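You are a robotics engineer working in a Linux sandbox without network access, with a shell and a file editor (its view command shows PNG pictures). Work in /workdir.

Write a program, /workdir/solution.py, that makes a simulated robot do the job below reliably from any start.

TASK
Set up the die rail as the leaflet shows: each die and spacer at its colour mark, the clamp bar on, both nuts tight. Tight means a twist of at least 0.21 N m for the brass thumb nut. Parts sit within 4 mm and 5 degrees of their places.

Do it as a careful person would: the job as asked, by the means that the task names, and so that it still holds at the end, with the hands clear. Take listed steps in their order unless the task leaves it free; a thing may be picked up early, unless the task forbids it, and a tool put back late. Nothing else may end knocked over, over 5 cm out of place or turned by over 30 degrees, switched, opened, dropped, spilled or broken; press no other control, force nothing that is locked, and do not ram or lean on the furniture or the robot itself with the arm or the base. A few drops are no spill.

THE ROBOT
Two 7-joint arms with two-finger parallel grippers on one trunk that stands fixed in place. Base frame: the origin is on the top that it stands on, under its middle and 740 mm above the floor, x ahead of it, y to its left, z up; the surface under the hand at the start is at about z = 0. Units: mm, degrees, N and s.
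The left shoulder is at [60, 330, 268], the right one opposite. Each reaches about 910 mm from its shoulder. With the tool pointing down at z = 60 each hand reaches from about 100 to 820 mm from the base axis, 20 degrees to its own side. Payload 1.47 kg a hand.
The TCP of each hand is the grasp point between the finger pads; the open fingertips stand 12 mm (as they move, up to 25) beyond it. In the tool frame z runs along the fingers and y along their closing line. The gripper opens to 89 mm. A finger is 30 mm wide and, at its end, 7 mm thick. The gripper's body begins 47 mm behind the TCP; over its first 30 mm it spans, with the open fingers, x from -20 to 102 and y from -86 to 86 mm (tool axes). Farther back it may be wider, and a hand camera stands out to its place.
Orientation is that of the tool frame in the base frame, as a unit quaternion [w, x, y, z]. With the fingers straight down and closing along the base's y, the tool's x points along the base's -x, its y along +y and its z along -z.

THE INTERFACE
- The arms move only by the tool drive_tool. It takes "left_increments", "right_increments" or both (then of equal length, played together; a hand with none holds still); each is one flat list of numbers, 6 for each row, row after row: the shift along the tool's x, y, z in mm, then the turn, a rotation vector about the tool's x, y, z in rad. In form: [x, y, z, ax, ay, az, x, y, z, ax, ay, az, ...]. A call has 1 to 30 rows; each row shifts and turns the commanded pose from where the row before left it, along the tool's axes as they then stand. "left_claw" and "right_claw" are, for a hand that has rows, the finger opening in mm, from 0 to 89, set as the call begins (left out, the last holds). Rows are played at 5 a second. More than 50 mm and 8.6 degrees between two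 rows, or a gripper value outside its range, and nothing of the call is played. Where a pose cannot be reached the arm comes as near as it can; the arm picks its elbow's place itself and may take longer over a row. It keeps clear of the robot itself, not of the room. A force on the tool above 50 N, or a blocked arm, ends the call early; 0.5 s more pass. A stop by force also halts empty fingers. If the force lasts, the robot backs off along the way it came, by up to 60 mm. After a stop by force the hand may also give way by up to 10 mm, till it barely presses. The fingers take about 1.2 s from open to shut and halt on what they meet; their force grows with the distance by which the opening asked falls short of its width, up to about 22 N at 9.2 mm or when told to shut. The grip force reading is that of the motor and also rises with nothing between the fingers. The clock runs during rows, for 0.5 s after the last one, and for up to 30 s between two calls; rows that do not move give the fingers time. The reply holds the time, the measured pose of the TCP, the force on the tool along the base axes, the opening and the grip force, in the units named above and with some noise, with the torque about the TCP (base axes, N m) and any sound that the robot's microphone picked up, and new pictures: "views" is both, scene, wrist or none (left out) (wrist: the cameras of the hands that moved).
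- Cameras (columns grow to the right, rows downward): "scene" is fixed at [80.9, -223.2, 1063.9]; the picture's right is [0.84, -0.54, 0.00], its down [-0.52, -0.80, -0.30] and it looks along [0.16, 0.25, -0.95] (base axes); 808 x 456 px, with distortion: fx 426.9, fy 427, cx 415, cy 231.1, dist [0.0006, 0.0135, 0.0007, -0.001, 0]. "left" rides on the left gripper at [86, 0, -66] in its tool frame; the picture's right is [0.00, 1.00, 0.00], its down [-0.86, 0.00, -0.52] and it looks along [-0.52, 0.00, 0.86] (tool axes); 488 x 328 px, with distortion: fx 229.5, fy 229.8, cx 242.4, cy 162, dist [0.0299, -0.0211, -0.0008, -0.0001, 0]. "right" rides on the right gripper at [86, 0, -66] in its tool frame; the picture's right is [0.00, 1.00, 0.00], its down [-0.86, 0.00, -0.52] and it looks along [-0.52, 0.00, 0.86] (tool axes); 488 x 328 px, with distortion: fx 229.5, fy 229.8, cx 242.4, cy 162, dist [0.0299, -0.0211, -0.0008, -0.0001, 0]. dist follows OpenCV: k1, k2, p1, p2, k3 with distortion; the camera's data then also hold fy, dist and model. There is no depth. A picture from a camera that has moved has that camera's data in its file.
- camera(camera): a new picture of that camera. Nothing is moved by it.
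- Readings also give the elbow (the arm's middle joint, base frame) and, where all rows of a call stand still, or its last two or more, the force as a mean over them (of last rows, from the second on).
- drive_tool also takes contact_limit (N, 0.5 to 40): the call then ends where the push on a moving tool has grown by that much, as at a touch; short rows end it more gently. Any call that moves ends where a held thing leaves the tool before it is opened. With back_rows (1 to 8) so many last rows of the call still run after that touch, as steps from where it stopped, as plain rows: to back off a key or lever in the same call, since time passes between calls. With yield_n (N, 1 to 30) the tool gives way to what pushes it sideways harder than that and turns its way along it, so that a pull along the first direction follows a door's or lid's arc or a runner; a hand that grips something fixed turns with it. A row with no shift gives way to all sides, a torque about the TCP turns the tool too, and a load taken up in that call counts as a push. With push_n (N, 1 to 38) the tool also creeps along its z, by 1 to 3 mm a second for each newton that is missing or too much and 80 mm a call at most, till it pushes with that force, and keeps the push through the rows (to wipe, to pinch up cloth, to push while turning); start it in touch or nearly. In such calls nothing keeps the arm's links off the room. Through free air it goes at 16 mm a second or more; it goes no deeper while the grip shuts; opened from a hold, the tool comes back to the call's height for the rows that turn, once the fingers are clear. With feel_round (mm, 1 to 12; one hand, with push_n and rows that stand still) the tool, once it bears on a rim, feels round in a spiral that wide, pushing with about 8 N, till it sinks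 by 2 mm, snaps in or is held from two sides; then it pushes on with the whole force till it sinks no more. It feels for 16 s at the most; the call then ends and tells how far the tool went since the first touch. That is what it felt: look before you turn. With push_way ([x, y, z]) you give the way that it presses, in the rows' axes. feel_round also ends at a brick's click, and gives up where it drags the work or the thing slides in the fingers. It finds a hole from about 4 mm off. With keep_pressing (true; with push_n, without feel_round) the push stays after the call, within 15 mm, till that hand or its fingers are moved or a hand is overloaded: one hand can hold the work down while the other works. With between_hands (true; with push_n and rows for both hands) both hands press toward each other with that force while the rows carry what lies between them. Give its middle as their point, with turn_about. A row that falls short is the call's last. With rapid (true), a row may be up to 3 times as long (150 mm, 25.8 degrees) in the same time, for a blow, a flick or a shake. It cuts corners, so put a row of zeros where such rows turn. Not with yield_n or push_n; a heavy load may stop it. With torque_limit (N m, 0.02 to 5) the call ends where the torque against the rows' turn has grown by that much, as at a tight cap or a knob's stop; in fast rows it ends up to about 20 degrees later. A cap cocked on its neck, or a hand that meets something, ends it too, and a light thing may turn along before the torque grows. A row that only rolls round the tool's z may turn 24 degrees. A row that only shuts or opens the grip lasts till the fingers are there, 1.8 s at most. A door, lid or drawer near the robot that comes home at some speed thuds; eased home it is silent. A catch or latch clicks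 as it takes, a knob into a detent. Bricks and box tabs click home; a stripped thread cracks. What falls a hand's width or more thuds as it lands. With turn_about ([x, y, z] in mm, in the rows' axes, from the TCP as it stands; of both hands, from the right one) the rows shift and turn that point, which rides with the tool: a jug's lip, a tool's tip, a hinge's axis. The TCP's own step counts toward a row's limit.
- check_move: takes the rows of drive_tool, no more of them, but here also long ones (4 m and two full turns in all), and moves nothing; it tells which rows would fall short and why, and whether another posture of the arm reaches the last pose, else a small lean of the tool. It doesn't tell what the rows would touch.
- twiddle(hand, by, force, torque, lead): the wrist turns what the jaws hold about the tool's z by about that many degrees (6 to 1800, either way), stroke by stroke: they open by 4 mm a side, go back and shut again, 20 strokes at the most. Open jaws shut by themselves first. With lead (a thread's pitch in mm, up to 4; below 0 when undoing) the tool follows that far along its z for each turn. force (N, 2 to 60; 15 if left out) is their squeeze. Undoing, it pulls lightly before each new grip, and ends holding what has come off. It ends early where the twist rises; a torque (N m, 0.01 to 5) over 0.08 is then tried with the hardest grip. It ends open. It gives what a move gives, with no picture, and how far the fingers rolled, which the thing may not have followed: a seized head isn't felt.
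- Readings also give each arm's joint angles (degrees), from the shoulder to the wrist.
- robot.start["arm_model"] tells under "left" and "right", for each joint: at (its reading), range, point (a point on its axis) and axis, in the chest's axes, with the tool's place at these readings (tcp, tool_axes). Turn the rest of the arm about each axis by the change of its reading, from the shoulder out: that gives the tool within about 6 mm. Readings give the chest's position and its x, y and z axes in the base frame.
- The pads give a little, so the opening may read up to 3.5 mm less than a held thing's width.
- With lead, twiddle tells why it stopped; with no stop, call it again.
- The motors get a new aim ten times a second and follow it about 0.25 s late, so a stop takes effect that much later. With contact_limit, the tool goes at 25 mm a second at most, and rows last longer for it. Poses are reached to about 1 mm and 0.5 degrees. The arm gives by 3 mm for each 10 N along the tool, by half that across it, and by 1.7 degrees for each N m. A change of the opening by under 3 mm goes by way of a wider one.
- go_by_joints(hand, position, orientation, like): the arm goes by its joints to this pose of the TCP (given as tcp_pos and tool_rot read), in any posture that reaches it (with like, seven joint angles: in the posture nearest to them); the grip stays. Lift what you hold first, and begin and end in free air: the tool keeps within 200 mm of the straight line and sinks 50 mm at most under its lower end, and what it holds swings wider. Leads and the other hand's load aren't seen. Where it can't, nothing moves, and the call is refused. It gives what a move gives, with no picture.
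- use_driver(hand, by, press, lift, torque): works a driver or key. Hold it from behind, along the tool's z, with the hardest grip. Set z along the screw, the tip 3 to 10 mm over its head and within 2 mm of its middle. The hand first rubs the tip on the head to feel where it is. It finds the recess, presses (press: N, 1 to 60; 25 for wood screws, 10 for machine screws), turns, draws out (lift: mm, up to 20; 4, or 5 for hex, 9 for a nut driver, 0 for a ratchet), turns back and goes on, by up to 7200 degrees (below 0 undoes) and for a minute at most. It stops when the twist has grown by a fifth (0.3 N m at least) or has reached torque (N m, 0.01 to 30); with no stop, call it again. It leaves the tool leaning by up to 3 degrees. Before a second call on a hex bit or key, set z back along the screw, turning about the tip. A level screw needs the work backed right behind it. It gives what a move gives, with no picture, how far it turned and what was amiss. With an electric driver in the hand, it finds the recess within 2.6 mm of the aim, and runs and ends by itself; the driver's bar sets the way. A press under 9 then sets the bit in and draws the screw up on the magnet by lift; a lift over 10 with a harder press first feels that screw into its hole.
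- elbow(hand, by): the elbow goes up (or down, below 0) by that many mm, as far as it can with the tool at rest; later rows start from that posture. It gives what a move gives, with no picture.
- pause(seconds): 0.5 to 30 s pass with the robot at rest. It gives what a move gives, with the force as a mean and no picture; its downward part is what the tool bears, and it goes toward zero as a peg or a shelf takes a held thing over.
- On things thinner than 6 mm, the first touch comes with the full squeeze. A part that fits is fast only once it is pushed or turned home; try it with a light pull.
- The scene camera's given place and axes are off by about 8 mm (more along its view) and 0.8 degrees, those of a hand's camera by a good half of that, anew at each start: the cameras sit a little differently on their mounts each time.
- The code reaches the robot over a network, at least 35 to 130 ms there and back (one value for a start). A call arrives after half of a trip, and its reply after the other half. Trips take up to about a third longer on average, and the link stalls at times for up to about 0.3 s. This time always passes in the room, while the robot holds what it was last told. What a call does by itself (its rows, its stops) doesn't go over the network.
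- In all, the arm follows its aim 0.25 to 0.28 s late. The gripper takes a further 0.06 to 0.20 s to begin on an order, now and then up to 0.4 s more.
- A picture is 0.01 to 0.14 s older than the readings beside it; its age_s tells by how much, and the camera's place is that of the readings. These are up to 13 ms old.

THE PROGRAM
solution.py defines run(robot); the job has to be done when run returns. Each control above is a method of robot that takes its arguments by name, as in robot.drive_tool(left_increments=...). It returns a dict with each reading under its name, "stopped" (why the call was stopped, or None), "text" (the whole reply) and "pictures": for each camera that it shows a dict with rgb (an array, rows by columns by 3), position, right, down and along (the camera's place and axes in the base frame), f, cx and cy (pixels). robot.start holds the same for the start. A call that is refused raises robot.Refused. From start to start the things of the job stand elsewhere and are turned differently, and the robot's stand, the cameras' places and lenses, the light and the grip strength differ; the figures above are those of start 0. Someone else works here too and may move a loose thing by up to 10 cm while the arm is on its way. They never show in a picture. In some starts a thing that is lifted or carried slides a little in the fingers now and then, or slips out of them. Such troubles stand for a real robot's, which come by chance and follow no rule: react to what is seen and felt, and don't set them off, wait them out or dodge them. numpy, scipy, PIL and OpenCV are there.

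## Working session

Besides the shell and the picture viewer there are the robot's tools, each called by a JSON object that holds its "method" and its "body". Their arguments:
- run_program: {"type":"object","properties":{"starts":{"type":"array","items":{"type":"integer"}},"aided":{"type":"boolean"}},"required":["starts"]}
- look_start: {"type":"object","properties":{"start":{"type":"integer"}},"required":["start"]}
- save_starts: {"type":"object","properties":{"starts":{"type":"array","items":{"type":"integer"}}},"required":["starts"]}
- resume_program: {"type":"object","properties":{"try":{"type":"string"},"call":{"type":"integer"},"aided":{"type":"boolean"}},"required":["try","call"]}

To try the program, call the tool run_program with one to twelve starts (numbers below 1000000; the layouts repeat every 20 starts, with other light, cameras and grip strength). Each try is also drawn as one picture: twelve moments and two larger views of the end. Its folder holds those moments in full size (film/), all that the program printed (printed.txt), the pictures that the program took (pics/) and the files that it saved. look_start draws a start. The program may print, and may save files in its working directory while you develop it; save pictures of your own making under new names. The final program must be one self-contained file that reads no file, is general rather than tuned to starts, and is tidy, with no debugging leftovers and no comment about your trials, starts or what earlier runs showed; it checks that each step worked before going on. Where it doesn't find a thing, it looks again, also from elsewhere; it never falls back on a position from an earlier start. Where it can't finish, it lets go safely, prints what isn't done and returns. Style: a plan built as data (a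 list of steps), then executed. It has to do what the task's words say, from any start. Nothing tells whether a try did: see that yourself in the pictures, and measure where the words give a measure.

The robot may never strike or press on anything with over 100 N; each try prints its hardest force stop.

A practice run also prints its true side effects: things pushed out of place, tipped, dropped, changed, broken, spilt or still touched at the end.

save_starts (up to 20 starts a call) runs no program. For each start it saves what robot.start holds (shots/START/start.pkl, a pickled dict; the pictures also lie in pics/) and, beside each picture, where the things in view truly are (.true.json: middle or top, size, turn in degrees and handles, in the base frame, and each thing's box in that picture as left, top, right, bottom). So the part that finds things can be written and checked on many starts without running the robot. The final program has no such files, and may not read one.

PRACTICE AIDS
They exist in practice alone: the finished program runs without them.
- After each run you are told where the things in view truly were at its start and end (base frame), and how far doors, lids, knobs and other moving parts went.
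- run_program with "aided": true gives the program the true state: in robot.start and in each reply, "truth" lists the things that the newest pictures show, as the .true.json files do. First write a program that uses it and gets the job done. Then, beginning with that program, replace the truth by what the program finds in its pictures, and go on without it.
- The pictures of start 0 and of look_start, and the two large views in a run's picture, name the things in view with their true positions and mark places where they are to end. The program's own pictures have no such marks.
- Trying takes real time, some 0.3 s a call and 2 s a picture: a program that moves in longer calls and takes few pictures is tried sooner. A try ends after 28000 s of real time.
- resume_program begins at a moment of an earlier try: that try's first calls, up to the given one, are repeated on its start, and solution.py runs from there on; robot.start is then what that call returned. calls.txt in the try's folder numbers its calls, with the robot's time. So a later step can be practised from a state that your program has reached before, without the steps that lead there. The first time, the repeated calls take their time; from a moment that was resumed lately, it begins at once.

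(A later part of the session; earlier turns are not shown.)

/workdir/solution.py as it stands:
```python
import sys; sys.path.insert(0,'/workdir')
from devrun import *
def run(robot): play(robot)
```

```bash
cd /workdir && cat src/e_match.py src/f_scene.py
```

```text
# ---------------------------------------------------------------- matching shapes

class Evidence:
    """What some pictures say about the poses of one shape, with the other things standing where they are."""

    def __init__(self, views, shape, others):
        self.views, self.shape, self.others = views, shape, others
        materials, self.layer = np.unique(shape.skin[3], return_inverse=True)
        self.sharp, self.blurred = [], {}
        for view in views:
            depth, behind = view.render(others)
            usual = np.full(depth.shape, -9, np.float32)
            for index in np.unique(behind):
                where = cv2.resize(cv2.dilate(np.uint8(behind == index), None), view.size)
                usual = np.where(where, np.maximum(usual, view.likeness(MATERIALS[index])), usual)
            unclear = np.isin(behind, [MATERIALS.index("any"), MATERIALS.index("paper")])
            trust = cv2.resize(np.float32(1 - unclear), view.size)
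            odds = [np.tanh((view.likeness(name) - usual) / 4) * trust * (name != "any") for name in materials]
            odds = [np.minimum(each, 3 * each) if shape is LEAFLET else each for each in odds]
            self.sharp.append((depth, np.vstack(odds).astype(np.float32), view.grain()))

    def maps(self, blur):
        """Each view's depth, the odds for the shape's materials, and edges, blurred by so many pixels."""
        if blur not in self.blurred:
            self.blurred = {blur: [(depth, cv2.GaussianBlur(odds, (0, 0), blur),
                                    cv2.GaussianBlur(grain, (0, 0), blur) * (0.6 + 0.4 * blur))
                                   for depth, odds, grain in self.sharp]}
        return self.blurred[blur]

    def terms(self, poses, blur, count):
        """For each pose: the area in view, how much of it has the right colours, and the length of matching edges."""
        shape, shuffle = self.shape, np.random.default_rng(0).permutation
        skin, rim = shuffle(len(shape.skin[0]))[:count], shuffle(len(shape.outline[0]))[:count]
        points, normals, areas = (np.float32(part[skin]) for part in shape.skin[:3])
        areas *= np.where(np.isin(shape.skin[3][skin], list(dict(ROW))), 2.5, 1)
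        pieces, ways, lengths = (np.float32(shape.outline[i][rim]) for i in (0, 1, 4))
        skin_shows, rim_shows = shape.sights[0][:, skin], shape.sights[1][:, rim]
        middles = apply(poses, shape.middle)
        result = np.zeros((3, len(poses)))
        for view, (depth, odds, grain) in zip(self.views, self.maps(blur)):
            framed = np.flatnonzero(view.frames(middles, -0.8 * shape.radius))
            for rows in np.array_split(framed, 1 + len(framed) * count // 60000) if len(framed) else ():
                lens = np.float32(view.projection @ poses[rows]).transpose(1, 0, 2)
                eyes = np.float32(np.einsum("nab,na->nb", poses[rows, :3, :3], view.eye - poses[rows, :3, 3]))
                sector = ((eyes - shape.middle) @ DIRECTIONS.T).argmax(1)

                def look_up(places):
                    u, v, z = lens[..., :3] @ places.T + lens[..., 3:]
                    z = np.maximum(z, 20)
                    u, v = u / z, v / z
                    return u, v, z, cv2.remap(depth, u, v, cv2.INTER_NEAREST) + 3 > z

                u, v, z, free = look_up(points)
                facing = np.maximum(eyes @ normals.T - (points * normals).sum(1), 0)
                weight = facing * areas * (free & skin_shows[sector]) * (4e4 / (z * z * z))
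                votes = cv2.remap(odds, u, v + np.float32(self.layer[skin] * len(depth)), cv2.INTER_LINEAR)
                result[:2, rows] += weight.sum(1), (weight * votes).sum(1)

                u, v, z, free = look_up(pieces)
                du, dv, dz = lens[..., :3] @ ways.T
                du, dv = du - u * dz, dv - v * dz
                edges = cv2.remap(grain, u, v, cv2.INTER_LINEAR)
                along = ((du * du - dv * dv) * edges[..., 0] + 2 * du * dv * edges[..., 1]) / (np.hypot(du, dv) + 1)
                result[2, rows] += (along * lengths * (free & rim_shows[sector]) * (175 / (z * z))).sum(1)
        return result * np.array([[len(shape.skin[0]) / len(skin)]] * 2 + [[len(shape.outline[0]) / len(rim)]])

    def score(self, poses, blur=0.7, count=400):
        _, colours, edges = self.terms(poses, blur, count)
        sunk = np.maximum(0, -1 - apply(poses, self.shape.corners)[..., 2].min(-1))
        return (colours + 3 * edges) * np.exp(-sunk / 25)

    def merit(self, poses):
        """The score, lessened where the shape would hang in the air or reach into another thing."""
        points = apply(poses, self.shape.cloud)
        gap = np.minimum(clearance(self.others, points), points[..., 2].min(-1))
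        return self.score(poses) * (1 - 0.03 * np.clip(abs(gap) - 2, 0, 5))

    def agreement(self, poses, blur=0.7, count=600):
        """The mean vote on what shows of the shape, from -1 to 1; near 0 if little of it shows."""
        area, colours, _ = self.terms(poses, blur, count)
        return colours / (area + 0.03 * self.shape.skin[2].sum())

    def shows_edges(self, pose):
        """Whether the pictures have the shape's edges too, not its colours alone; black shows them less."""
        area, _, edges = self.terms(pose[None], 0.7, 600)[:, 0]
        return edges > (1.2 if "black" in self.shape.skin[3] else 2.5) * np.sqrt(area)

    def weighted(self, poses, blur=0.7, count=400):
        """A score for comparing far places, which does not favour the ones that fill more of the pictures."""
        area, colours, edges = self.terms(poses, blur, count)
        return (colours + 3 * edges) / np.sqrt(area + 100) * (colours / (area + 100)).clip(0)

    def best(self, poses, scores, keep, apart):
        """The best poses that differ from each other by so many mm or degrees."""
        chosen = []
        middles = apply(poses, self.shape.middle)
        while len(chosen) < keep and np.isfinite(scores.max()):
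            chosen.append(scores.argmax())
            agree = np.einsum("nab,tab->nt", poses[:, :3, :3], (poses[chosen[-1]] @ self.shape.twins)[:, :3, :3]).max(1)
            scores[(norm(middles - middles[chosen[-1]], axis=1) < apart[0])
                   & (agree > 1 + 2 * np.cos(np.radians(apart[1])) - 1e-6)] = -np.inf
        return poses[chosen]

    def climb(self, poses, spread, blurs=(2, 2, 2, 1.2, 1.2, 1.2, 0.7, 0.7), basis=np.eye(6), count=150):
        """Improve each pose by ever smaller random steps; returns the poses, best first, and their scores."""
        random = np.random.default_rng(1)
        for i, blur in enumerate(blurs):
            steps = random.normal(size=(len(poses), 48, len(basis))) @ basis * spread * 0.72 ** i
            steps[:, 0] = 0
            middles = apply(poses, self.shape.middle)
            trials = nudge(poses[:, None], steps, middles[:, None])
            ranks = np.argsort(-self.score(trials.reshape(-1, 4, 4), blur, count).reshape(len(poses), -1))[:, :5]
            poses = nudge(poses, np.array([0.4, 0.25, 0.15, 0.12, 0.08]) @ np.take_along_axis(
                steps, ranks[..., None], 1), middles)
        scores = self.score(poses)
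        return poses[np.argsort(-scores)], np.sort(scores)[::-1]

    def polish(self, pose, basis=np.eye(6)):
        pivot = apply(pose, self.shape.middle)
        steps = fit_edges(self.views, self.shape, [depth for depth, *_ in self.sharp],
                          lambda trial, _: nudge(pose, trial @ basis, pivot), np.full(len(basis), 2.0))
        return nudge(pose, steps @ basis, pivot)


ON_TABLE = np.eye(6)[2:5]       # the steps that leave a thing standing as it does


def spread_out(attitudes, places, yaws):
    return (shift(places)[:, None, None] @ turn(Z, yaws)[:, None] @ attitudes).reshape(-1, 4, 4)


def find_large(evidence, places, yaws):
    """The pose of a large thing that stands upright near one of these places."""
    poses = spread_out(evidence.shape.rests[:1], places, yaws)
    poses = poses[np.argsort(-evidence.score(poses, 4, 30))[:2500]]
    poses = evidence.best(poses, evidence.weighted(poses, 4, 200), 6, (40, 10))
    basis = np.eye(6)[2:] if evidence.shape is BAR else ON_TABLE
    for blurs in (4, 4, 4), (2, 2, 2, 1.2, 1.2, 1.2, 0.7, 0.7):
        poses = evidence.climb(poses, np.array([0, 0, 2.5, 8, 8, 4]), blurs, basis, 300)[0]
        poses = evidence.best(poses, evidence.weighted(poses), 2, (5, 2))
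    return evidence.polish(poses[0], basis)


def find_place(evidence, places):
    """The likeliest middle of a small part, among these places."""
    shape = evidence.shape
    poses = np.vstack([spread_out(shape.rests[[0]], places, [0, 45, 90, 135]),
                       spread_out(shape.rests[[2]], places, [0, 90])])
    poses = evidence.best(poses, evidence.score(poses, 3, 36), 6, (45, 180))
    poses = evidence.climb(poses, np.array([15, 15, 15, 4, 4, 4]), count=80)[0]
    return apply(poses[evidence.weighted(poses).argmax()], shape.middle)


def find_attitude(evidence, middle, reaches=(7, 4)):
    """The pose and merit of a small part, resting on the table or in any attitude, its middle near a point."""
    shape, spread = evidence.shape, np.array([7, 7, 7, 3, 3, 3])
    places = middle * (1, 1, 0) + grid(range(-10, 11, 5), range(-10, 11, 5), [0])
    resting = [spread_out(rest[None], places, np.arange(0, 360, 15)) for rest in shape.rests]
    resting = np.vstack([evidence.best(poses, evidence.score(poses, 2, 80), 3, (30, 25)) for poses in resting])
    found = resting = evidence.climb(resting, spread, basis=ON_TABLE)[0]
    tilts = grid([0, 34, 68, 103, 140, 180], [0] if shape is NUT else [0, -35, 35, 70])
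    attitudes = turn(Y, tilts[:, 1]) @ turn(X, tilts[:, 0]) @ shift(-shape.middle)
    for i, reach in enumerate(reaches):
        places = middle + reach * np.vstack([np.zeros(3), np.eye(3), -np.eye(3)])
        poses = spread_out(attitudes, places, np.arange(7 * i, 360, 15))
        poses = evidence.best(poses, evidence.score(poses, 2, 80), 10, (30, 25))
        found = np.vstack([found, evidence.climb(poses, spread)[0]])
        middle = apply(found[evidence.merit(found).argmax()], shape.middle)
    poses = evidence.best(found, evidence.merit(found), 5, (2, 6))
    poses = np.vstack([resting[:1], evidence.climb(poses, spread / 2, (1.2, 1.2, 0.7, 0.7, 0.7), count=300)[0]])
    merits = evidence.merit(poses)
    return poses[merits.argmax()], merits.max()


def settled(shape, pose):
    """The pose set exactly upright if it nearly is; a nut shows its lean less clearly than the other things."""
    if lean(pose) > (9 if shape is NUT else 2.5):
        return pose
    return nudge(pose, np.r_[unit(np.cross(pose[:3, 2], Z)) * lean(pose), 0, 0, 0], apply(pose, shape.middle))
# ---------------------------------------------------------------- finding the things

# For the left hand, mirrored for the right: (x, y, yaw, pitch) of looks at the table, and
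# (x on the rail, yaw, pitch, distance) of looks at the rail.
TABLE_LOOKS = [(380, 520, -90, -25), (200, 360, -120, -22), (470, 200, -90, -28), (220, 60, -90, -25)]
RAIL_LOOKS = [(-70, -90, -5, 200), (-40, 180, -10, 230), (-20, 0, -15, 230)]
CONVINCING = 0.42               # a shape in its true pose agrees with the pictures better than this
UNMISTAKABLE = 0.65             # no wrong shape agrees this well, save the white die: its label looks like steel


class Scene(Mover):
    """Finds the things and keeps track of where they are."""

    def __init__(self, robot):
        super().__init__(robot)
        self.table, self.rail, self.bar = Thing("table", None), Thing("rail", RAIL), Thing("clamp bar", BAR)
        self.large = [self.bar, Thing("leaflet", LEAFLET), Thing("die block", BLOCK), Thing("die block", BLOCK),
                      Thing("bar rest", REST)]
        self.small = [Thing("spacer" if colour == "black" else f"{colour} die", die_shape(colour, length))
                      for colour, length in sorted(ROW, key=lambda entry: -entry[1])]
        self.small += [Thing("thumb nut", NUT), Thing("thumb nut", NUT)]
        self.things += [self.table, self.rail] + self.large + self.small
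        self.last_seen = {}

    def snap(self, arm):
        return View(arm, self.other(arm))

    def evidence(self, views, thing):
        return Evidence(views, thing.shape, self.known(thing))

    def table_places(self, step_x, step_y, border=10):
        (x0, y0, _), (x1, y1, _) = self.table.shape.hull.low + border, self.table.shape.hull.high - border
        return grid(np.arange(x0, x1, step_x), np.arange(y0, y1, step_y), [0])

    def look(self, arm, target, yaw, pitch, distance):
        """A list with the picture of a point from about this direction; empty if the arm cannot get there."""
        yaws, pitches, distances = grid(range(-180, 180, 15), [0, -12, 12, -24], [0, 50]).T
        try:
            self.go_to_one(arm, aiming(np.array(target, float), yaw + yaws, pitch + pitches, distance + distances),
                           abs(yaws) / 30 + abs(pitches) / 12 + distances / 40)
        except Trouble:
            return []
        return [self.snap(arm)]

    def look_over_table(self, swerve=0):
        return [view for arm, s in zip(self.arms, (1, -1)) for x, y, yaw, pitch in TABLE_LOOKS[::s]
                for view in self.look(arm, (x, s * y, 0), s * (yaw + swerve), pitch, 420)]

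    def look_closely(self, target, earlier=(), distance=190):
        """A picture of a point along a free line of sight, from another side than the earlier pictures."""
        yaws, pitches, further = grid(range(-180, 180, 15), [-3, -15, 9, -27], [0, 50]).T
        goals = aiming(target, yaws, pitches, distance + further)
        sights = unit((goals @ MOUNT)[:, :3, 3] - target)
        around = [thing for thing in self.known() if thing not in self.small or norm(thing.middle - target) > 15]
        costs = (abs(pitches + 3) / 12 + further / 40 + np.maximum(
            0, 15 - clearance(around, target + sights[:, None] * np.arange(25, 180, 10)[:, None])) / 6)
        for view in earlier:
            costs += 15 * np.maximum(0, sights @ unit(view.eye - target) - 0.64)
        for arm in sorted(self.arms, key=lambda arm: norm(arm.chain.points[0] - target)):
            try:
                self.go_to_one(arm, goals, costs + norm(twist(goals @ inv(arm.pose)), axis=1) / 250)
                return self.snap(arm)
            except Trouble:
                continue
        raise Trouble("no hand gets a look at it")

    def look_round(self, target, distance=190):
        first = self.look_closely(target, (), distance)
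        return first, self.look_closely(target, [first], distance)

    def survey(self):
        """Find the rail, calibrate the cameras on it, and find all else."""
        views = self.look_over_table(0 if self.rail.pose is None else 40)
        self.rail.pose = find_rail(views)
        if self.rail.pose is None:
            views += self.look_over_table(-40)
            self.rail.pose = find_rail(views)
        if self.rail.pose is None:
            raise Trouble("the rail's colour marks were not found")
        for arm, s in zip(self.arms[::-1], (-1, 1)):
            for x, yaw, pitch, distance in RAIL_LOOKS:
                views += self.look(arm, apply(self.rail.pose, np.array([s * x, -35, SEAT])), s * yaw, pitch, distance)
        calibrate(views, self.arms, self.rail, self.known(self.rail))
        self.table.shape, self.table.pose = find_table(views), np.eye(4)
        self.find_missing(views)
        self.search()

    def missing(self, things=None):
        return [thing for thing in things or self.things if thing.pose is None]

    def forget(self, thing, path=None):
        """Note that a thing has to be looked for: near its last place, or along the path where it fell."""
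        self.last_seen[thing] = (thing.middle[None] if path is None else path) * (1, 1, 0)
        thing.pose, thing.views, thing.fitted = None, (), False

    def search(self):
        """Find what is missing: first round the places where it was, then all over the table."""
        for thing in self.missing():
            if thing.pose is None and thing in self.last_seen:
                path = self.last_seen[thing]
                length = norm(np.diff(path, axis=0), axis=1).sum()
                spots = path[np.linspace(0, len(path) - 1, int(1.6 + length / 200)).astype(int)]
                views = []
                for spot in spots:
                    with suppress(Trouble):
                        views += self.look_round(spot, 300)
                if views:
                    self.find_missing(views, path)
        for swerve in (40, -40):
            if self.missing():
                self.find_missing(self.look_over_table(swerve))
        if self.missing():
            raise Trouble("not found: " + ", ".join(thing.name for thing in self.missing()))

    def find_missing(self, views, near=None):
        """Pick out the missing things in pictures from afar; the small ones are then looked at closely."""
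        for thing in self.missing(self.large):
            evidence = self.evidence(views, thing)
            if near is None:
                places, yaws = self.table_places(11, 30), twist(self.rail.pose)[2] + np.arange(-24, 25, 6)
            else:
                places, yaws = near[0] + grid(range(-132, 133, 12), range(-132, 133, 12), [0]), np.arange(0, 360, 6)
            pose = find_large(evidence, places + 7 * Z * (thing is self.bar), yaws)
            if evidence.agreement(pose[None])[0] > CONVINCING:
                thing.pose = pose
        places = self.table_places(12, 12) + 4 * Z
        tall = [thing for thing in self.known() if thing.shape in (TRUNK, LEAFLET)]
        places = places[(clearance(tall, places[:, None] + grid([0], [-45, 0, 45], [30])) > 5) & (places[:, 0] > 10)]
        bases = [thing for thing in self.known() if thing.fitted or thing not in self.small]
        for inside, top in (4, 10), (22, SEAT), (50, SEAT - TANG + DIE_TOP):
            places[clearance(bases, places[:, None] * (1, 1, 0) + inside * Z) < 0, 2] = top
        places = places if near is None else places[norm(places[:, None] - near, axis=2).min(1) < 220]
        for thing in self.missing(self.small) * 3:
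            if thing.pose is None:
                place = find_place(self.evidence(views, thing), places)
                places = places[norm((places - place)[:, :2], axis=1) > 20]
                self.identify(place, thing)

    def identify(self, place, guess):
        """Look closely at a place, and note which of the missing parts lies there, if any."""
        try:
            views = self.look_round(place)
        except Trouble:
            return
        matches = []
        for thing in {thing.shape: thing for thing in [guess] + self.missing(self.small)}.values():
            evidence = self.evidence(views, thing)
            pose, merit = find_attitude(evidence, place)
            agreement = evidence.agreement(pose[None])[0] * evidence.shows_edges(pose)
            matches.append((merit, agreement, thing, settled(thing.shape, evidence.polish(pose))))
            if agreement > UNMISTAKABLE and "white" not in thing.shape.skin[3]:
                break
        _, agreement, thing, pose = max(matches, key=lambda match: match[0])
        if agreement > CONVINCING:
            thing.pose, thing.views = pose, views

    def is_gone(self, thing, view):
        """Whether a picture that shows enough of a thing's place shows it gone from there."""
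        area, colours, _ = self.evidence([view], thing).terms(thing.pose[None], 0.7, 600)[:, 0]
        return area > 0.15 * thing.shape.skin[2].sum() and colours < -0.05 * area

    def has_drifted(self, thing, view):
        evidence = self.evidence([view], thing)
        poses, scores = evidence.climb(thing.pose[None], np.array([0, 0, 5, 4, 4, 0]), basis=ON_TABLE)
        drift = norm(apply(poses[0], thing.shape.corners) - apply(thing.pose, thing.shape.corners), axis=1).mean()
        return drift > 3 and scores[0] > 1.15 * evidence.score(thing.pose[None])[0]

    def check_round(self, view, target):
        """Make sure that a thing and the loose things round it are still where they were seen."""
        moved = [thing for thing in self.known() if thing in self.large + self.small and not thing.fitted
                 and clearance([thing], target.middle[None], cap=131.0) < 130
                 and (self.is_gone(thing, view) or thing is target and self.has_drifted(thing, view))]
        for thing in moved:
            self.forget(thing)
        if moved:
            raise Trouble("no longer in its place: " + ", ".join(thing.name for thing in moved))
```

```bash
cd /workdir && cat src/g_grips.py src/h_hands.py
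```

```text
# ---------------------------------------------------------------- grips

CRUISE = 92.0                   # the height at which hands and their loads are clear of the low things
AWKWARD = 12.0                  # the cost of a way that is worth avoiding
STEEPEST = 62.0                 # how far a hand may lean from the vertical


class Grips:
    """All the ways to pinch a shape: the tool's poses in its frame, the widths, and where the pads touch."""

    def __init__(self, shape):
        points, normals, areas, _ = shape.skin
        rows = []
        for closing, angle in itertools.product([0] if shape is NUT else [0, 90], range(0, 360, 15)):
            axes = shift(shape.middle) @ turn(Z, closing) @ turn(Y, angle) @ DOWN
            skin, cloud = apply(inv(axes), points), apply(inv(axes), shape.cloud)
            facing = abs(normals @ axes[:3, 1]) > 0.99
            for side, tip in grid(np.linspace(-10, 10, 9), range(-13, min(21, int(cloud[:, 2].min()) + 46), 3)):
                half = abs(cloud[(abs(cloud[:, 0] - side) < PAD + 2.5) & (cloud[:, 2] < tip + 2.5), 1]).max(initial=0)
                touch = facing & (abs(skin[:, 0] - side) < PAD) & (skin[:, 2] < tip) & (abs(skin[:, 1]) > half - 0.5)
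                area = areas[touch].sum() * (4 if shape in (NUT, BAR) else 1)
                if area > 260 and half < 33:
                    lever = np.average(skin[touch], 0, areas[touch])
                    rows += [(twin @ axes @ shift(side, 0, tip - fingertip(2 * half)), round(2 * half), lever, side,
                              500 / area + abs(side - lever[0]) / 12) for twin in shape.twins]
        self.poses, self.widths, self.levers, self.sides, self.costs = map(np.array, zip(*rows))
        self.shape = shape

    def costs_at(self, pose, steepest):
        """How awkward each grip is with the shape in this attitude; infinite if the hand meets the table."""
        tools = pose @ self.poses
        leans = 180 - lean(tools)
        torques = abs(np.cross(self.levers, tools[:, 2, :3])[:, 1]) * self.shape.radius / 400
        costs = np.where(leans < steepest, 3 * (leans / steepest) ** 2 + torques, np.inf)
        for width in np.unique(self.widths):
            rows = np.flatnonzero((self.widths == width) & (leans < steepest))
            costs[rows[apply(tools[rows], gripper(width).corners)[..., 2].min(-1) < 2]] = np.inf
        return costs


grips_of = lru_cache(None)(Grips)


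def backed(tool, by=45):
    return tool @ shift(0, 0, -by)


def raised(tool, cloud):
    """The pose straight above from which these points are at the cruising height."""
    return shift(np.maximum(15, CRUISE - apply(tool, cloud)[..., 2].min(-1))[..., None] * Z) @ tool


@dataclass
class Way:
    """How one arm takes a thing and brings it to a goal."""
    cost: float
    arm: Arm
    thing: Thing
    grip: np.ndarray            # the tool's pose in the thing's frame
    width: int
    goal: np.ndarray
    openings: tuple             # of the fingers, as they come and as they leave
    joints: tuple               # of the arm, at the thing and at the goal


class Planner(Scene):
    """Chooses grips, and places on the table where a part can be put down to be gripped anew."""

    def __init__(self, robot):
        super().__init__(robot)
        self.failed = []        # arms, and poses of their tools, where a try did not work
        self.taken_from = None  # the pose of the last thing that was picked up

    def site_room(self, thing, tools, width):
        """For each of the tool's poses at a thing: the fingers' best opening, and the clearance then."""
        def room_along(paths, opening):
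            return self.hand_room(np.stack(paths, 1), gripper(opening).cloud, thing, cap=8.0).min(1)

        room = room_along([shift(0, 0, up) @ tools for up in (0, 12, 30, 60)], width)
        away = [backed(tools, by) for by in (0, 15, 30, 45)] + [shift(0, 0, 25) @ backed(tools)]
        spares = np.array([7, 11, 16])
        rooms = np.minimum(room, [room_along(away, width + spare) for spare in spares])
        best = np.minimum(rooms, spares[:, None] / 2 - 0.1 * rooms).argmax(0)
        return width + spares[best], np.minimum(rooms, spares[:, None] / 2)[best, range(len(tools))]

    def way_with(self, arms, thing, grip, width, goals, goal_costs):
        """The cheapest way with this grip, or None; and whether the hand has room for it at all."""
        tools = np.vstack([thing.pose[None], goals]) @ grip
        for sites in tools[:1], tools[1::1 + len(goals) // 16]:
            if min(self.hand_room(sites, gripper(opening).cloud, thing, cap=2.0).max()
                   for opening in (width + 7, width)) < 1.5:
                return None, False
        for sites in tools[:1], tools:
            openings, room = self.site_room(thing, sites, width)
            if room[0] < 1.5:
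                return None, False
        free = np.flatnonzero(room >= 1.5)
        if len(free) < 2:
            return None, False
        ways, cloud = [], gripper(width).cloud
        passed = np.array([tools[free], raised(backed(tools[free]), cloud), shift(0, 0, CRUISE) @ tools[free]])
        for arm in arms:
            if np.isinf(self.reach(arm, passed[0, :1], cloud, passed[1:, :1], tightest=24)[1][0]):
                continue
            joints, costs = self.reach(arm, passed[0], cloud, passed[1:], tightest=24)
            costs += np.r_[0, goal_costs][free] + 4 / room[free] + abs(joints - joints[0]).max(1) / 150
            for culprit, failed in self.failed:
                unlike = abs(tools[free] - failed)[:, :3]
                costs += (1 + 2 * (culprit is arm)) / np.exp(unlike[..., 3].max(1) / 30 + unlike[..., :3].max((1, 2)))
            i = 1 + costs[1:].argmin()
            if np.isfinite(costs[0] + costs[i]) and all(map(arm.may_reach, [*passed[::-1, 0], *passed[::-1, i]])):
                ways.append(Way(costs[0] + costs[i], arm, thing, grip, width, goals[free[i] - 1],
                                tuple(openings[free[[0, i]]]), tuple(joints[[0, i]])))
        return min(ways, key=lambda way: way.cost, default=None), True

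    def plan(self, thing, goals, goal_costs=None, steepest=STEEPEST, centred=False):
        """The best way to bring a thing to one of these poses, which differ only along the table; or None."""
        grips = grips_of(thing.shape)
        costs = grips.costs + grips.costs_at(thing.pose, STEEPEST) + grips.costs_at(goals[0], steepest)
        costs[centred & (grips.sides != 0)] = np.inf
        tools = thing.pose @ grips.poses
        goal_costs = np.zeros(len(goals)) if goal_costs is None else goal_costs
        ways, tried = [], np.zeros(len(costs))
        for i in np.argsort(costs)[:np.isfinite(costs).sum()]:
            if len(ways) == 10 or (ways and costs[i] + 1 > min(way.cost for way in ways)):
                break
            if tried[i] < 2:
                way, roomy = self.way_with(self.arms, thing, grips.poses[i], grips.widths[i], goals, goal_costs)
                tried[abs(tools[:, :3, :3] - tools[i, :3, :3]).max((1, 2)) < 0.01] += roomy * (1 if way else 2)
                ways += [replace(way, cost=way.cost + costs[i])] if way else []
        return min(ways, key=lambda way: way.cost, default=None)

    def free_poses(self, thing, rest, arms):
        """Poses in a resting attitude on open stretches of the table in easy reach of these arms, and their costs."""
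        others = self.known(thing, self.table)
        places = self.table_places(20, 20, border=45)
        places = places[places[:, 0] > 130]
        room = clearance(others, places[:, None] + grid([0], [0], [10, 60]), cap=130.0)
        distances = np.array([norm((places - arm.chain.points[0])[:, :2], axis=1) for arm in self.arms])
        strains = ((distances - 430) / 150) ** 2
        bother = ((130 - room) / 40 + norm(places - thing.middle, axis=1) / 300
                  + 5 * np.exp(-norm(places, axis=1) / 150) + np.maximum(0, 290 - distances.min(0)) / 25)
        costs, spots = bother + strains[[arm in arms for arm in self.arms]].sum(0), []
        for ranking in costs, costs, costs, *(bother + strains):
            if (room > 40).any():
                spots.append(np.where(room > 40, ranking, np.inf).argmin())
                room[norm(places - places[spots[-1]], axis=1) < 110] = 0
        yaws = np.arange(0, 360, 30)
        poses, costs = spread_out(rest[None], places[spots], yaws), np.repeat(costs[spots], len(yaws))
        free = clearance(others, apply(poses, thing.shape.cloud)) > 15 if spots else []
        return poses[free], costs[free]

    def handiest(self, point):
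        """The arm that works most easily at a point."""
        return min(self.arms, key=lambda arm: abs(norm((point - arm.chain.points[0])[:2]) - 465))

    def plan_turnover(self, thing, goal):
        """A way to put a part on the open table, nearer to upright or within reach of the arm that serves its goal."""
        taker, server = self.handiest(thing.middle), self.handiest(goal[:3, 3])
        for rest in sorted(thing.shape.rests, key=lean):
            goals, costs = self.free_poses(thing, rest, [taker] if lean(thing.pose) > 20 else [taker, server])
            if len(goals) and (way := self.plan(thing, goals, costs)):
                return way

    def plan_set_down(self, arm):
        """A way to put an arm's load down with the grip that it has: the bar where it was, a part on the open table."""
        thing = arm.load
        choices = [(self.taken_from[None], np.zeros(1))] if thing is self.bar else [
            (poses @ twin, costs) for rest in sorted(thing.shape.rests, key=lean)
            for poses, costs in [self.free_poses(thing, rest, [arm])] for twin in thing.shape.twins[:2]]
        thing.pose = arm.pose @ arm.hold
        for goals, costs in choices:
            if len(goals) and (way := self.way_with([arm], thing, inv(arm.hold), arm.width, goals, costs)[0]):
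                return way
        raise Trouble(f"no place to put the {thing.name} down")
# ---------------------------------------------------------------- picking and placing

class Handler(Planner):
    """Picks things up, carries them and puts them down."""

    def hover(self, arm, goal, joints):
        self.travel(arm, goal, arm.chain.solve(goal[None], joints)[0][0])

    def take(self, way):
        arm, thing, opening = way.arm, way.thing, way.openings[0]
        self.failed.append((arm, thing.pose @ way.grip))
        self.hover(arm, raised(backed(thing.pose @ way.grip), gripper(WIDE).cloud), way.joints[0])
        arm.move(backed(thing.pose @ way.grip), 5.0, claw=opening, contact_limit=6)
        view = self.snap(arm)
        self.check_round(view, thing)
        basis = np.eye(6) if thing.views else ON_TABLE
        thing.pose = settled(thing.shape, self.evidence((*thing.views, view), thing).polish(thing.pose, basis))
        tool = thing.pose @ way.grip
        arm.move(tool, 5.0, contact_limit=6)
        missed_by = apply(inv(tool), arm.pose[:3, 3]) * (1, 0, 1)
        arm.set_claw(0)
        if not way.width - 5 < arm.opening < way.width + 2.5:
            self.forget(thing)
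            raise Trouble(f"the fingers did not close on the {thing.name} as expected")
        arm.load, arm.hold, arm.width = thing, shift(-missed_by) @ inv(way.grip), way.width
        thing.fitted, self.taken_from = False, thing.pose
        arm.move(shift(0, 0, 15) @ tool, 3.0, contact_limit=18)
        arm.move(raised(tool, arm.cloud()), 15.0, may_fall_short=True)
        self.failed.pop()
        self.see_load(arm)

    def see_load(self, arm):
        """Look how the load lies in the fingers. Between the pads it can only swivel and slide, most likely down."""
        thing, tool = arm.load, arm.pose
        evidence, pose = self.evidence([self.snap(arm)], thing), tool @ arm.hold
        closing, pads = tool[:3, 1], apply(tool, 15 * Z)
        sideways = unit(np.cross(Z, closing))
        basis = np.array([[*closing, 0, 0, 0], [0, 0, 0, *sideways], [0, 0, 0, *np.cross(sideways, closing)]])
        best = np.zeros(3)
        for blur, steps in ((1.2, grid(range(-24, 25, 4), range(-8, 9, 2), range(-3, 17))),
                            (0.7, grid(range(-3, 4), np.linspace(-1.5, 1.5, 7), np.linspace(-1.2, 1.2, 9)))):
            steps += best
            _, colours, edges = evidence.terms(nudge(pose, steps @ basis, pads), blur, 400)
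            best = steps[((3 * edges + 0.5 * colours) * np.exp(-abs(steps) @ (0.02, 0.06, 0.01))).argmax()]
        if (abs(best) > (3, 2, 2)).any():
            pose = nudge(pose, best @ basis, pads)
        if thing is self.bar:
            pose = evidence.climb(pose[None], np.full(6, 2.0), basis=np.r_[pose[:3, 2], 0, 0, 0][None])[0][0]
        arm.hold = inv(tool) @ pose

    def carry(self, way):
        """Bring the load over its goal and check that it can be let down there."""
        arm = way.arm
        self.failed.append((arm, way.goal @ way.grip))
        self.hover(arm, raised(way.goal @ inv(arm.hold), arm.cloud()), way.joints[1])
        self.failed.pop()
        self.see_load(arm)
        if self.site_room(way.thing, (way.goal @ inv(arm.hold))[None], way.width)[1][0] < 0:
            raise Trouble(f"the {way.thing.name} has slid too far in the fingers")

    def height_over(self, arm, goal, usual):
        """How high the load is over a goal. If that is more than usual, the load may have slid and is looked at."""
        if (arm.pose @ arm.hold - goal)[2, 3] > usual:
            self.see_load(arm)
        return (arm.pose @ arm.hold - goal)[2, 3]

    def let_down(self, arm, goal, force=4, free=13):
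        """Lower the load until it bears on something; tells how far above the goal that is."""
        tool = goal @ inv(arm.hold)
        if arm.aim[2, 3] < tool[2, 3] + free or not arm.glide(shift(0, 0, free) @ tool, 5.0, contact_limit=5):
            arm.glide(shift(0, 0, -9) @ tool, 1.0, contact_limit=force)
        return self.height_over(arm, goal, 3.5)

    def unload(self, arm):
        """Note that the load is no longer held, and stays where it is."""
        thing, arm.load = arm.load, None
        thing.pose, thing.views = arm.pose @ arm.hold, ()
        return thing

    def withdraw(self, arm, opening):
        """Open the fingers this far, draw them back, and rise."""
        tool = arm.pose
        arm.set_claw(opening)
        arm.move(backed(tool), 5.0, may_fall_short=True, contact_limit=8)
        arm.move(raised(arm.aim, gripper(WIDE).cloud), may_fall_short=True, claw=WIDE)

    def let_go(self, way):
        self.unload(way.arm)
        self.withdraw(way.arm, way.openings[1])

    def put_on_table(self, way):
        arm, thing = way.arm, way.thing
        self.carry(way)
        if self.let_down(arm, way.goal) > 6:
            self.failed.append((arm, way.goal @ way.grip))
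            raise Trouble(f"the {thing.name} met something on its way down")
        self.let_go(way)
        self.forget(thing)
        if thing in self.small:
            self.identify(apply(way.goal, thing.shape.middle), thing)
        self.search()

    def fetch(self, shape, goal, **limits):
        """Bring a thing of this shape over a goal, by way of the table if it has to be turned or handed over."""
        for turnovers in range(4):
            for arm in self.arms:
                self.park(arm)
            loose = [thing for thing in self.known() if thing.shape is shape and not thing.fitted]
            thing = min(loose, key=lambda thing: norm(thing.middle - goal[:3, 3]))
            direct, by_table = self.plan(thing, goal @ shape.twins, **limits), None
            if not direct or (direct.cost > AWKWARD and not turnovers and thing in self.small):
                by_table = self.plan_turnover(thing, goal)
            if direct and not (by_table and by_table.cost < direct.cost):
                self.take(direct)
                self.carry(direct)
                return direct
            if not by_table:
                self.forget(thing)
                raise Trouble(f"no grip on the {thing.name}")
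            self.take(by_table)
            self.put_on_table(by_table)
        raise Trouble(f"the {thing.name} could not be brought into a useful grip")

    def free_hands(self):
        """After a trouble: bring the hands up and clear, and put down what they still hold."""
        for arm in self.arms:
            if arm.load and arm.has_lost_load():
                path = apply(arm.chain.tool(np.linspace(arm.joints_before, arm.joints, 20)), arm.hold[:3, 3])
                self.forget(self.unload(arm), path)
            arm.aim = arm.pose
            if apply(arm.pose, arm.cloud())[:, 2].min() < CRUISE - 5:
                if arm.load:
                    arm.move(raised(arm.pose, arm.cloud()), 4.0, may_fall_short=True, contact_limit=25)
                else:
                    self.withdraw(arm, arm.opening + 8 * (arm.claw == 0))
            if arm.load:
                self.put_on_table(self.plan_set_down(arm))
            elif arm.claw < WIDE:
                arm.set_claw(WIDE)

    def put_down_here(self):
        """The last resort: lower what is still held until it bears on something, and let go."""
        for arm in self.arms:
            if arm.load:
                arm.aim, height = arm.pose, apply(arm.pose, arm.cloud())[:, 2].min()
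                arm.glide(shift(0, 0, -height - 5) @ arm.aim, 4.0, contact_limit=4)
                self.unload(arm)
                self.withdraw(arm, arm.opening + 10)
```

```bash
cd /workdir && cat src/i_job.py; cat ed.py rec.py build.py
```

```text
# ---------------------------------------------------------------- the job

TWIST, LEAST_TWIST = 0.28, 0.23     # N m; a nut is tight from 0.21 on
PITCH, THREAD = 1.25, 2300          # mm for each turn; degrees from the stud's tip down to the bar
PART_NAMES = ["spacer" if colour == "black" else f"{colour} die" for colour, _ in ROW]


class Job(Handler):
    """The steps of the leaflet. Each one checks its work, and raises Trouble if that is not right."""

    def __init__(self, robot):
        super().__init__(robot)
        self.row, self.nuts = [], {}    # the parts in the slot, in their order; the nuts on the studs

    def on_rail(self, pose):
        return (inv(self.rail.pose) @ pose)[:3, 3]

    def measure(self, thing, arm, axis):
        """Look how far along one of the rail's axes a fitted part sits."""
        view = self.snap(arm)
        if self.is_gone(thing, view):
            self.forget(thing)
            raise Trouble(f"the {thing.name} is not on the rail")
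        poses = shift(np.linspace(-9, 9, 73)[:, None] * self.rail.pose[:3, axis]) @ thing.pose
        _, _, edges = self.evidence([view], thing).terms(poses, 0.7, 600)
        thing.pose = poses[edges.argmax()]
        return self.on_rail(thing.pose)[axis]

    def insert(self, arm, place, may_feel):
        """Lower a die or spacer until its tang is in the slot."""
        for _ in range(4):
            arm.move(shift(0, 0, 58) @ place @ inv(arm.hold), 8.0)
            height = self.let_down(arm, place, force=12)
            if 5 < height < 14 and may_feel:
                arm.press(10, feel_round=3)
                arm.move(shift(0, 0, 3.5) @ arm.pose)
                arm.aim, height = arm.pose, self.height_over(arm, place, 5)
            if height < 5:
                return
            arm.move(shift(0, 0, 58 - height) @ arm.aim, 8.0)
            place = shift((1.8 if height > 14 else -1.5) * self.rail.pose[:3, 0]) @ place
        raise Trouble(f"the {arm.load.name} did not go into the slot")

    def seat(self, index):
        """Put a die or spacer into the slot, a little off its neighbour, and slide it up to its mark."""
        shape, half, along = die_shape(*ROW[index]), ROW[index][1] / 2, self.rail.pose[:3, 0]
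        free_from = self.on_rail(self.row[-1].pose)[0] + ROW[index - 1][1] / 2 if index else -STOP
        entry, target = min(free_from + half + 4, (free_from + STOP) / 2), MARKS[index] - 1.6 - 0.15 * index
        way = self.fetch(shape, self.rail.pose @ shift(entry, 0, SEAT - TANG), steepest=16)
        arm, thing, is_last = way.arm, way.thing, index == len(ROW) - 1
        self.insert(arm, way.goal, may_feel=not is_last)
        if not is_last:
            tool = arm.pose
            arm.move(shift(0, 0, 1.5) @ tool)
            arm.glide(shift((target - self.on_rail(tool @ arm.hold)[0]) * along) @ arm.aim, 1.0, contact_limit=10)
            arm.glide(shift(0, 0, -8) @ arm.aim, 1.0, contact_limit=3)
        self.let_go(way)
        felt = self.on_rail(thing.pose)[0]
        thing.pose = shift((felt - entry) * along) @ way.goal
        if abs(self.measure(thing, arm, 0) - felt) < 2.5:       # the arm is more exact than the camera
            thing.pose = shift((felt - entry) * along) @ way.goal
        off = abs(self.on_rail(thing.pose)[0] - MARKS[index])
        if off > 3.3:
            raise Trouble(f"the {thing.name} is {off:.1f} mm off its mark")
        thing.fitted = True
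        self.row.append(thing)

    def lay_bar(self):
        """Lower the bar beside the dies, bring it up to them just over the studs, and thread it on."""
        way = self.fetch(BAR, self.rail.pose @ shift(0, STUD_Y, WALL), steepest=5)
        arm, across = way.arm, self.rail.pose[:3, 1]
        over = shift(0, 0, STUD_TOP - WALL + 5) @ way.goal @ inv(arm.hold)
        arm.move(shift(-4 * across) @ over, 4.0, contact_limit=5)
        arm.glide(shift(-0.6 * across) @ over, 1.0, contact_limit=5)
        for _ in range(4):
            arm.press(10, feel_round=3)
            if self.height_over(arm, way.goal, 4) < 5.5:
                break
        else:
            raise Trouble("the clamp bar did not go down over the studs")
        self.let_go(way)
        self.bar.pose = way.goal
        if self.measure(self.bar, arm, 2) > WALL + 3:
            raise Trouble("the clamp bar does not lie flat")
        self.bar.pose, self.bar.fitted = way.goal, True

    def put_nut_on(self, side):
        """Set a nut on a stud and feel it onto the stud's tip. The fingers stay on it."""
        way = self.fetch(NUT, self.rail.pose @ shift(side * STUD_X, STUD_Y, STUD_TOP), steepest=5, centred=True)
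        arm = way.arm
        arm.glide(shift(0, 0, 5) @ way.goal @ inv(arm.hold), 4.0, contact_limit=4)
        arm.press(8, feel_round=3)
        if self.height_over(arm, way.goal, -1.5) > -1.5:
            raise Trouble("the thumb nut did not find the stud")
        self.unload(arm)
        way.thing.pose, way.thing.fitted = shift(0, 0, -4) @ way.goal, True
        self.nuts[side] = way

    def screw_nut(self, side):
        """Run a nut down until the wrist feels the twist, and look whether it sits on the bar."""
        if side in self.nuts and self.nuts[side].thing.fitted:
            way = self.nuts[side]
            tool = way.thing.pose @ way.grip
            self.hover(way.arm, raised(backed(tool), gripper(WIDE).cloud), way.joints[1])
            way.arm.move(tool, 4.0, claw=way.openings[1], contact_limit=6)
        else:
            self.put_nut_on(side)
        way = self.nuts[side]
        arm, nut = way.arm, way.thing
        rolled, stopped = 0, None
        while not stopped and rolled < THREAD + 1200:
            torque = TWIST if rolled < THREAD + 600 else LEAST_TWIST
            stopped = arm.call("twiddle", hand=arm.side, by=720, lead=PITCH, torque=torque)
            rolled += max(arm.reading["fingers rolled"], 180)
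        arm.aim, arm.claw = arm.pose, arm.opening
        self.withdraw(arm, arm.opening)
        nut.pose = shift(0, 0, WALL + BAR_TOP + 3 - STUD_TOP) @ way.goal
        if self.measure(nut, arm, 2) > WALL + BAR_TOP + 2:
            raise Trouble("the thumb nut is not down on the bar")
        if not stopped or "torque asked" not in stopped:
            raise Trouble("the thumb nut did not come tight")

    def stand_back(self):
        for arm in self.arms:
            self.park(arm)

    def recover(self):
        self.free_hands()
        if self.table.pose is not None:
            self.search()


# ---------------------------------------------------------------- the plan

ATTEMPTS = 8
PLAN = ([("find the rail and the parts", "survey", ())]
        + [(f"seat part {i + 1}, the {name}", "seat", (i,)) for i, name in enumerate(PART_NAMES)]
        + [("lay the clamp bar on", "lay_bar", ()),
           ("screw the first nut tight", "screw_nut", (-1,)),
           ("screw the second nut tight", "screw_nut", (1,)),
           ("bring the hands clear", "stand_back", ())])


def perform(job, words, action, arguments):
    """Try a step until it has worked; tells whether it did."""
    for attempt in range(ATTEMPTS):
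        try:
            if attempt:
                job.recover()
            getattr(job, action)(*arguments)
            return True
        except Trouble as trouble:
            print(f"{words}: {trouble}")
    return False


def run(robot):
    job = Job(robot)
    for number, step in enumerate(PLAN):
        if not perform(job, *step):
            print("Not done: " + "; ".join(words for words, *_ in PLAN[number:]))
            for wind_up in job.free_hands, job.put_down_here, job.stand_back:
                with suppress(Trouble):
                    wind_up()
            return
    print("The die rail is set up.")
def sub(f,a,b):
    f='/workdir/'+f; s=open(f).read(); assert s.count(a)==1,(f,a,s.count(a)); open(f,'w').write(s.replace(a,b))
def between(f,a,b,new):
    f='/workdir/'+f; s=open(f).read(); assert s.count(a)==1,(f,a,s.count(a)); i=s.index(a); j=s.index(b,i+len(a)) if b else len(s); open(f,'w').write(s[:i]+new+s[j:])
A,B,C,D,E,F,G,H,I=['src/%s.py'%n for n in 'a_shapes b_arms c_motion d_views e_match f_scene g_grips h_hands i_job'.split()]
"""Development only: a recording stand-in for the robot."""
import pickle,time,numpy as np
class Rec:
    def __init__(s,robot):
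        s.robot=robot; s.start=robot.start; s.Refused=robot.Refused; s.n=0; s.checks=0
        s.log=open('log.txt','w'); s.f=open('rec.pkl','wb'); pickle.dump(('start',{},robot.start),s.f); s.t0=time.time()
        s.truth=[]; s.note(robot.start); s.last=time.time()
    def note(s,r):
        for t in r.get('truth') or []:
            s.truth=[u for u in s.truth if not(u['name']==t['name'] and (np.linalg.norm(np.subtract(u['centre'],t['centre']))<15 or t['name'] not in('gap spacer','brass thumb nut','die block')))]+[t]
    def p(s,*a): print(*a,file=s.log,flush=True)
    def __getattr__(s,name):
        def call(**kw):
            t=time.time(); think=t-s.last
            h=kw.get('hand') or ('left' if 'left_increments' in kw else 'right')
            short={k:(np.round(np.reshape(v,(-1,6)).sum(0)*[1,1,1,57.3,57.3,57.3],1).tolist() if 'increments' in k else np.round(v,1).tolist() if k in('position',) else v) for k,v in kw.items() if k not in('hand','orientation','like')}
            short=' '.join('%s=%s'%(k.replace('_increments',''),v) for k,v in short.items())
            try: r=getattr(s.robot,name)(**kw)
            except s.Refused as e:
                s.p('   REFUSED',name,h,short,e,np.round(kw.get('like',0))); pickle.dump((name,kw,str(e)),s.f); s.last=time.time(); raise
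            if name=='check_move': s.last=time.time(); s.n+=1; s.checks+=1; return r
            s.n+=1; pickle.dump((name,kw,r),s.f); s.f.flush(); s.note(r); s.last=time.time()
            if 't' in r:
                extra=r['text'].split('\n')[0][:300] if name=='twiddle' or 'push_n' in kw else ''
                dj=np.round(abs(np.subtract(r[h+'_joint angles'],kw['like'])).max()) if 'like' in kw else ''
                s.p('  %d t%.0f [%.1f+%.1f] %s %s %s -> %s F%s w%s g%s %s %s %s'%(s.n,r['t'],think,s.last-t,name[:5],h[0],short,r[h+'_tcp_pos'],r[h+'_ft_force'],r[h+'_grip_width'],r[h+'_grip_force'],dj,r['stopped'] or '',extra))
            return r
        return call
def load(path):
    out=[]
    with open(path,'rb') as f:
        while True:
            try: out.append(pickle.load(f))
            except EOFError: return out
import glob,sys
def source():
    return "\n\n".join(open(f).read() for f in sorted(glob.glob('/workdir/src/[a-z]_*.py')))
if __name__=='__main__':
    s=source(); open('/workdir/core.py','w').write(s)
    if 'final' in sys.argv: open('/workdir/solution.py','w').write(s)
    print(len(s.splitlines()),'lines; longest',max(map(len,s.splitlines())))
```

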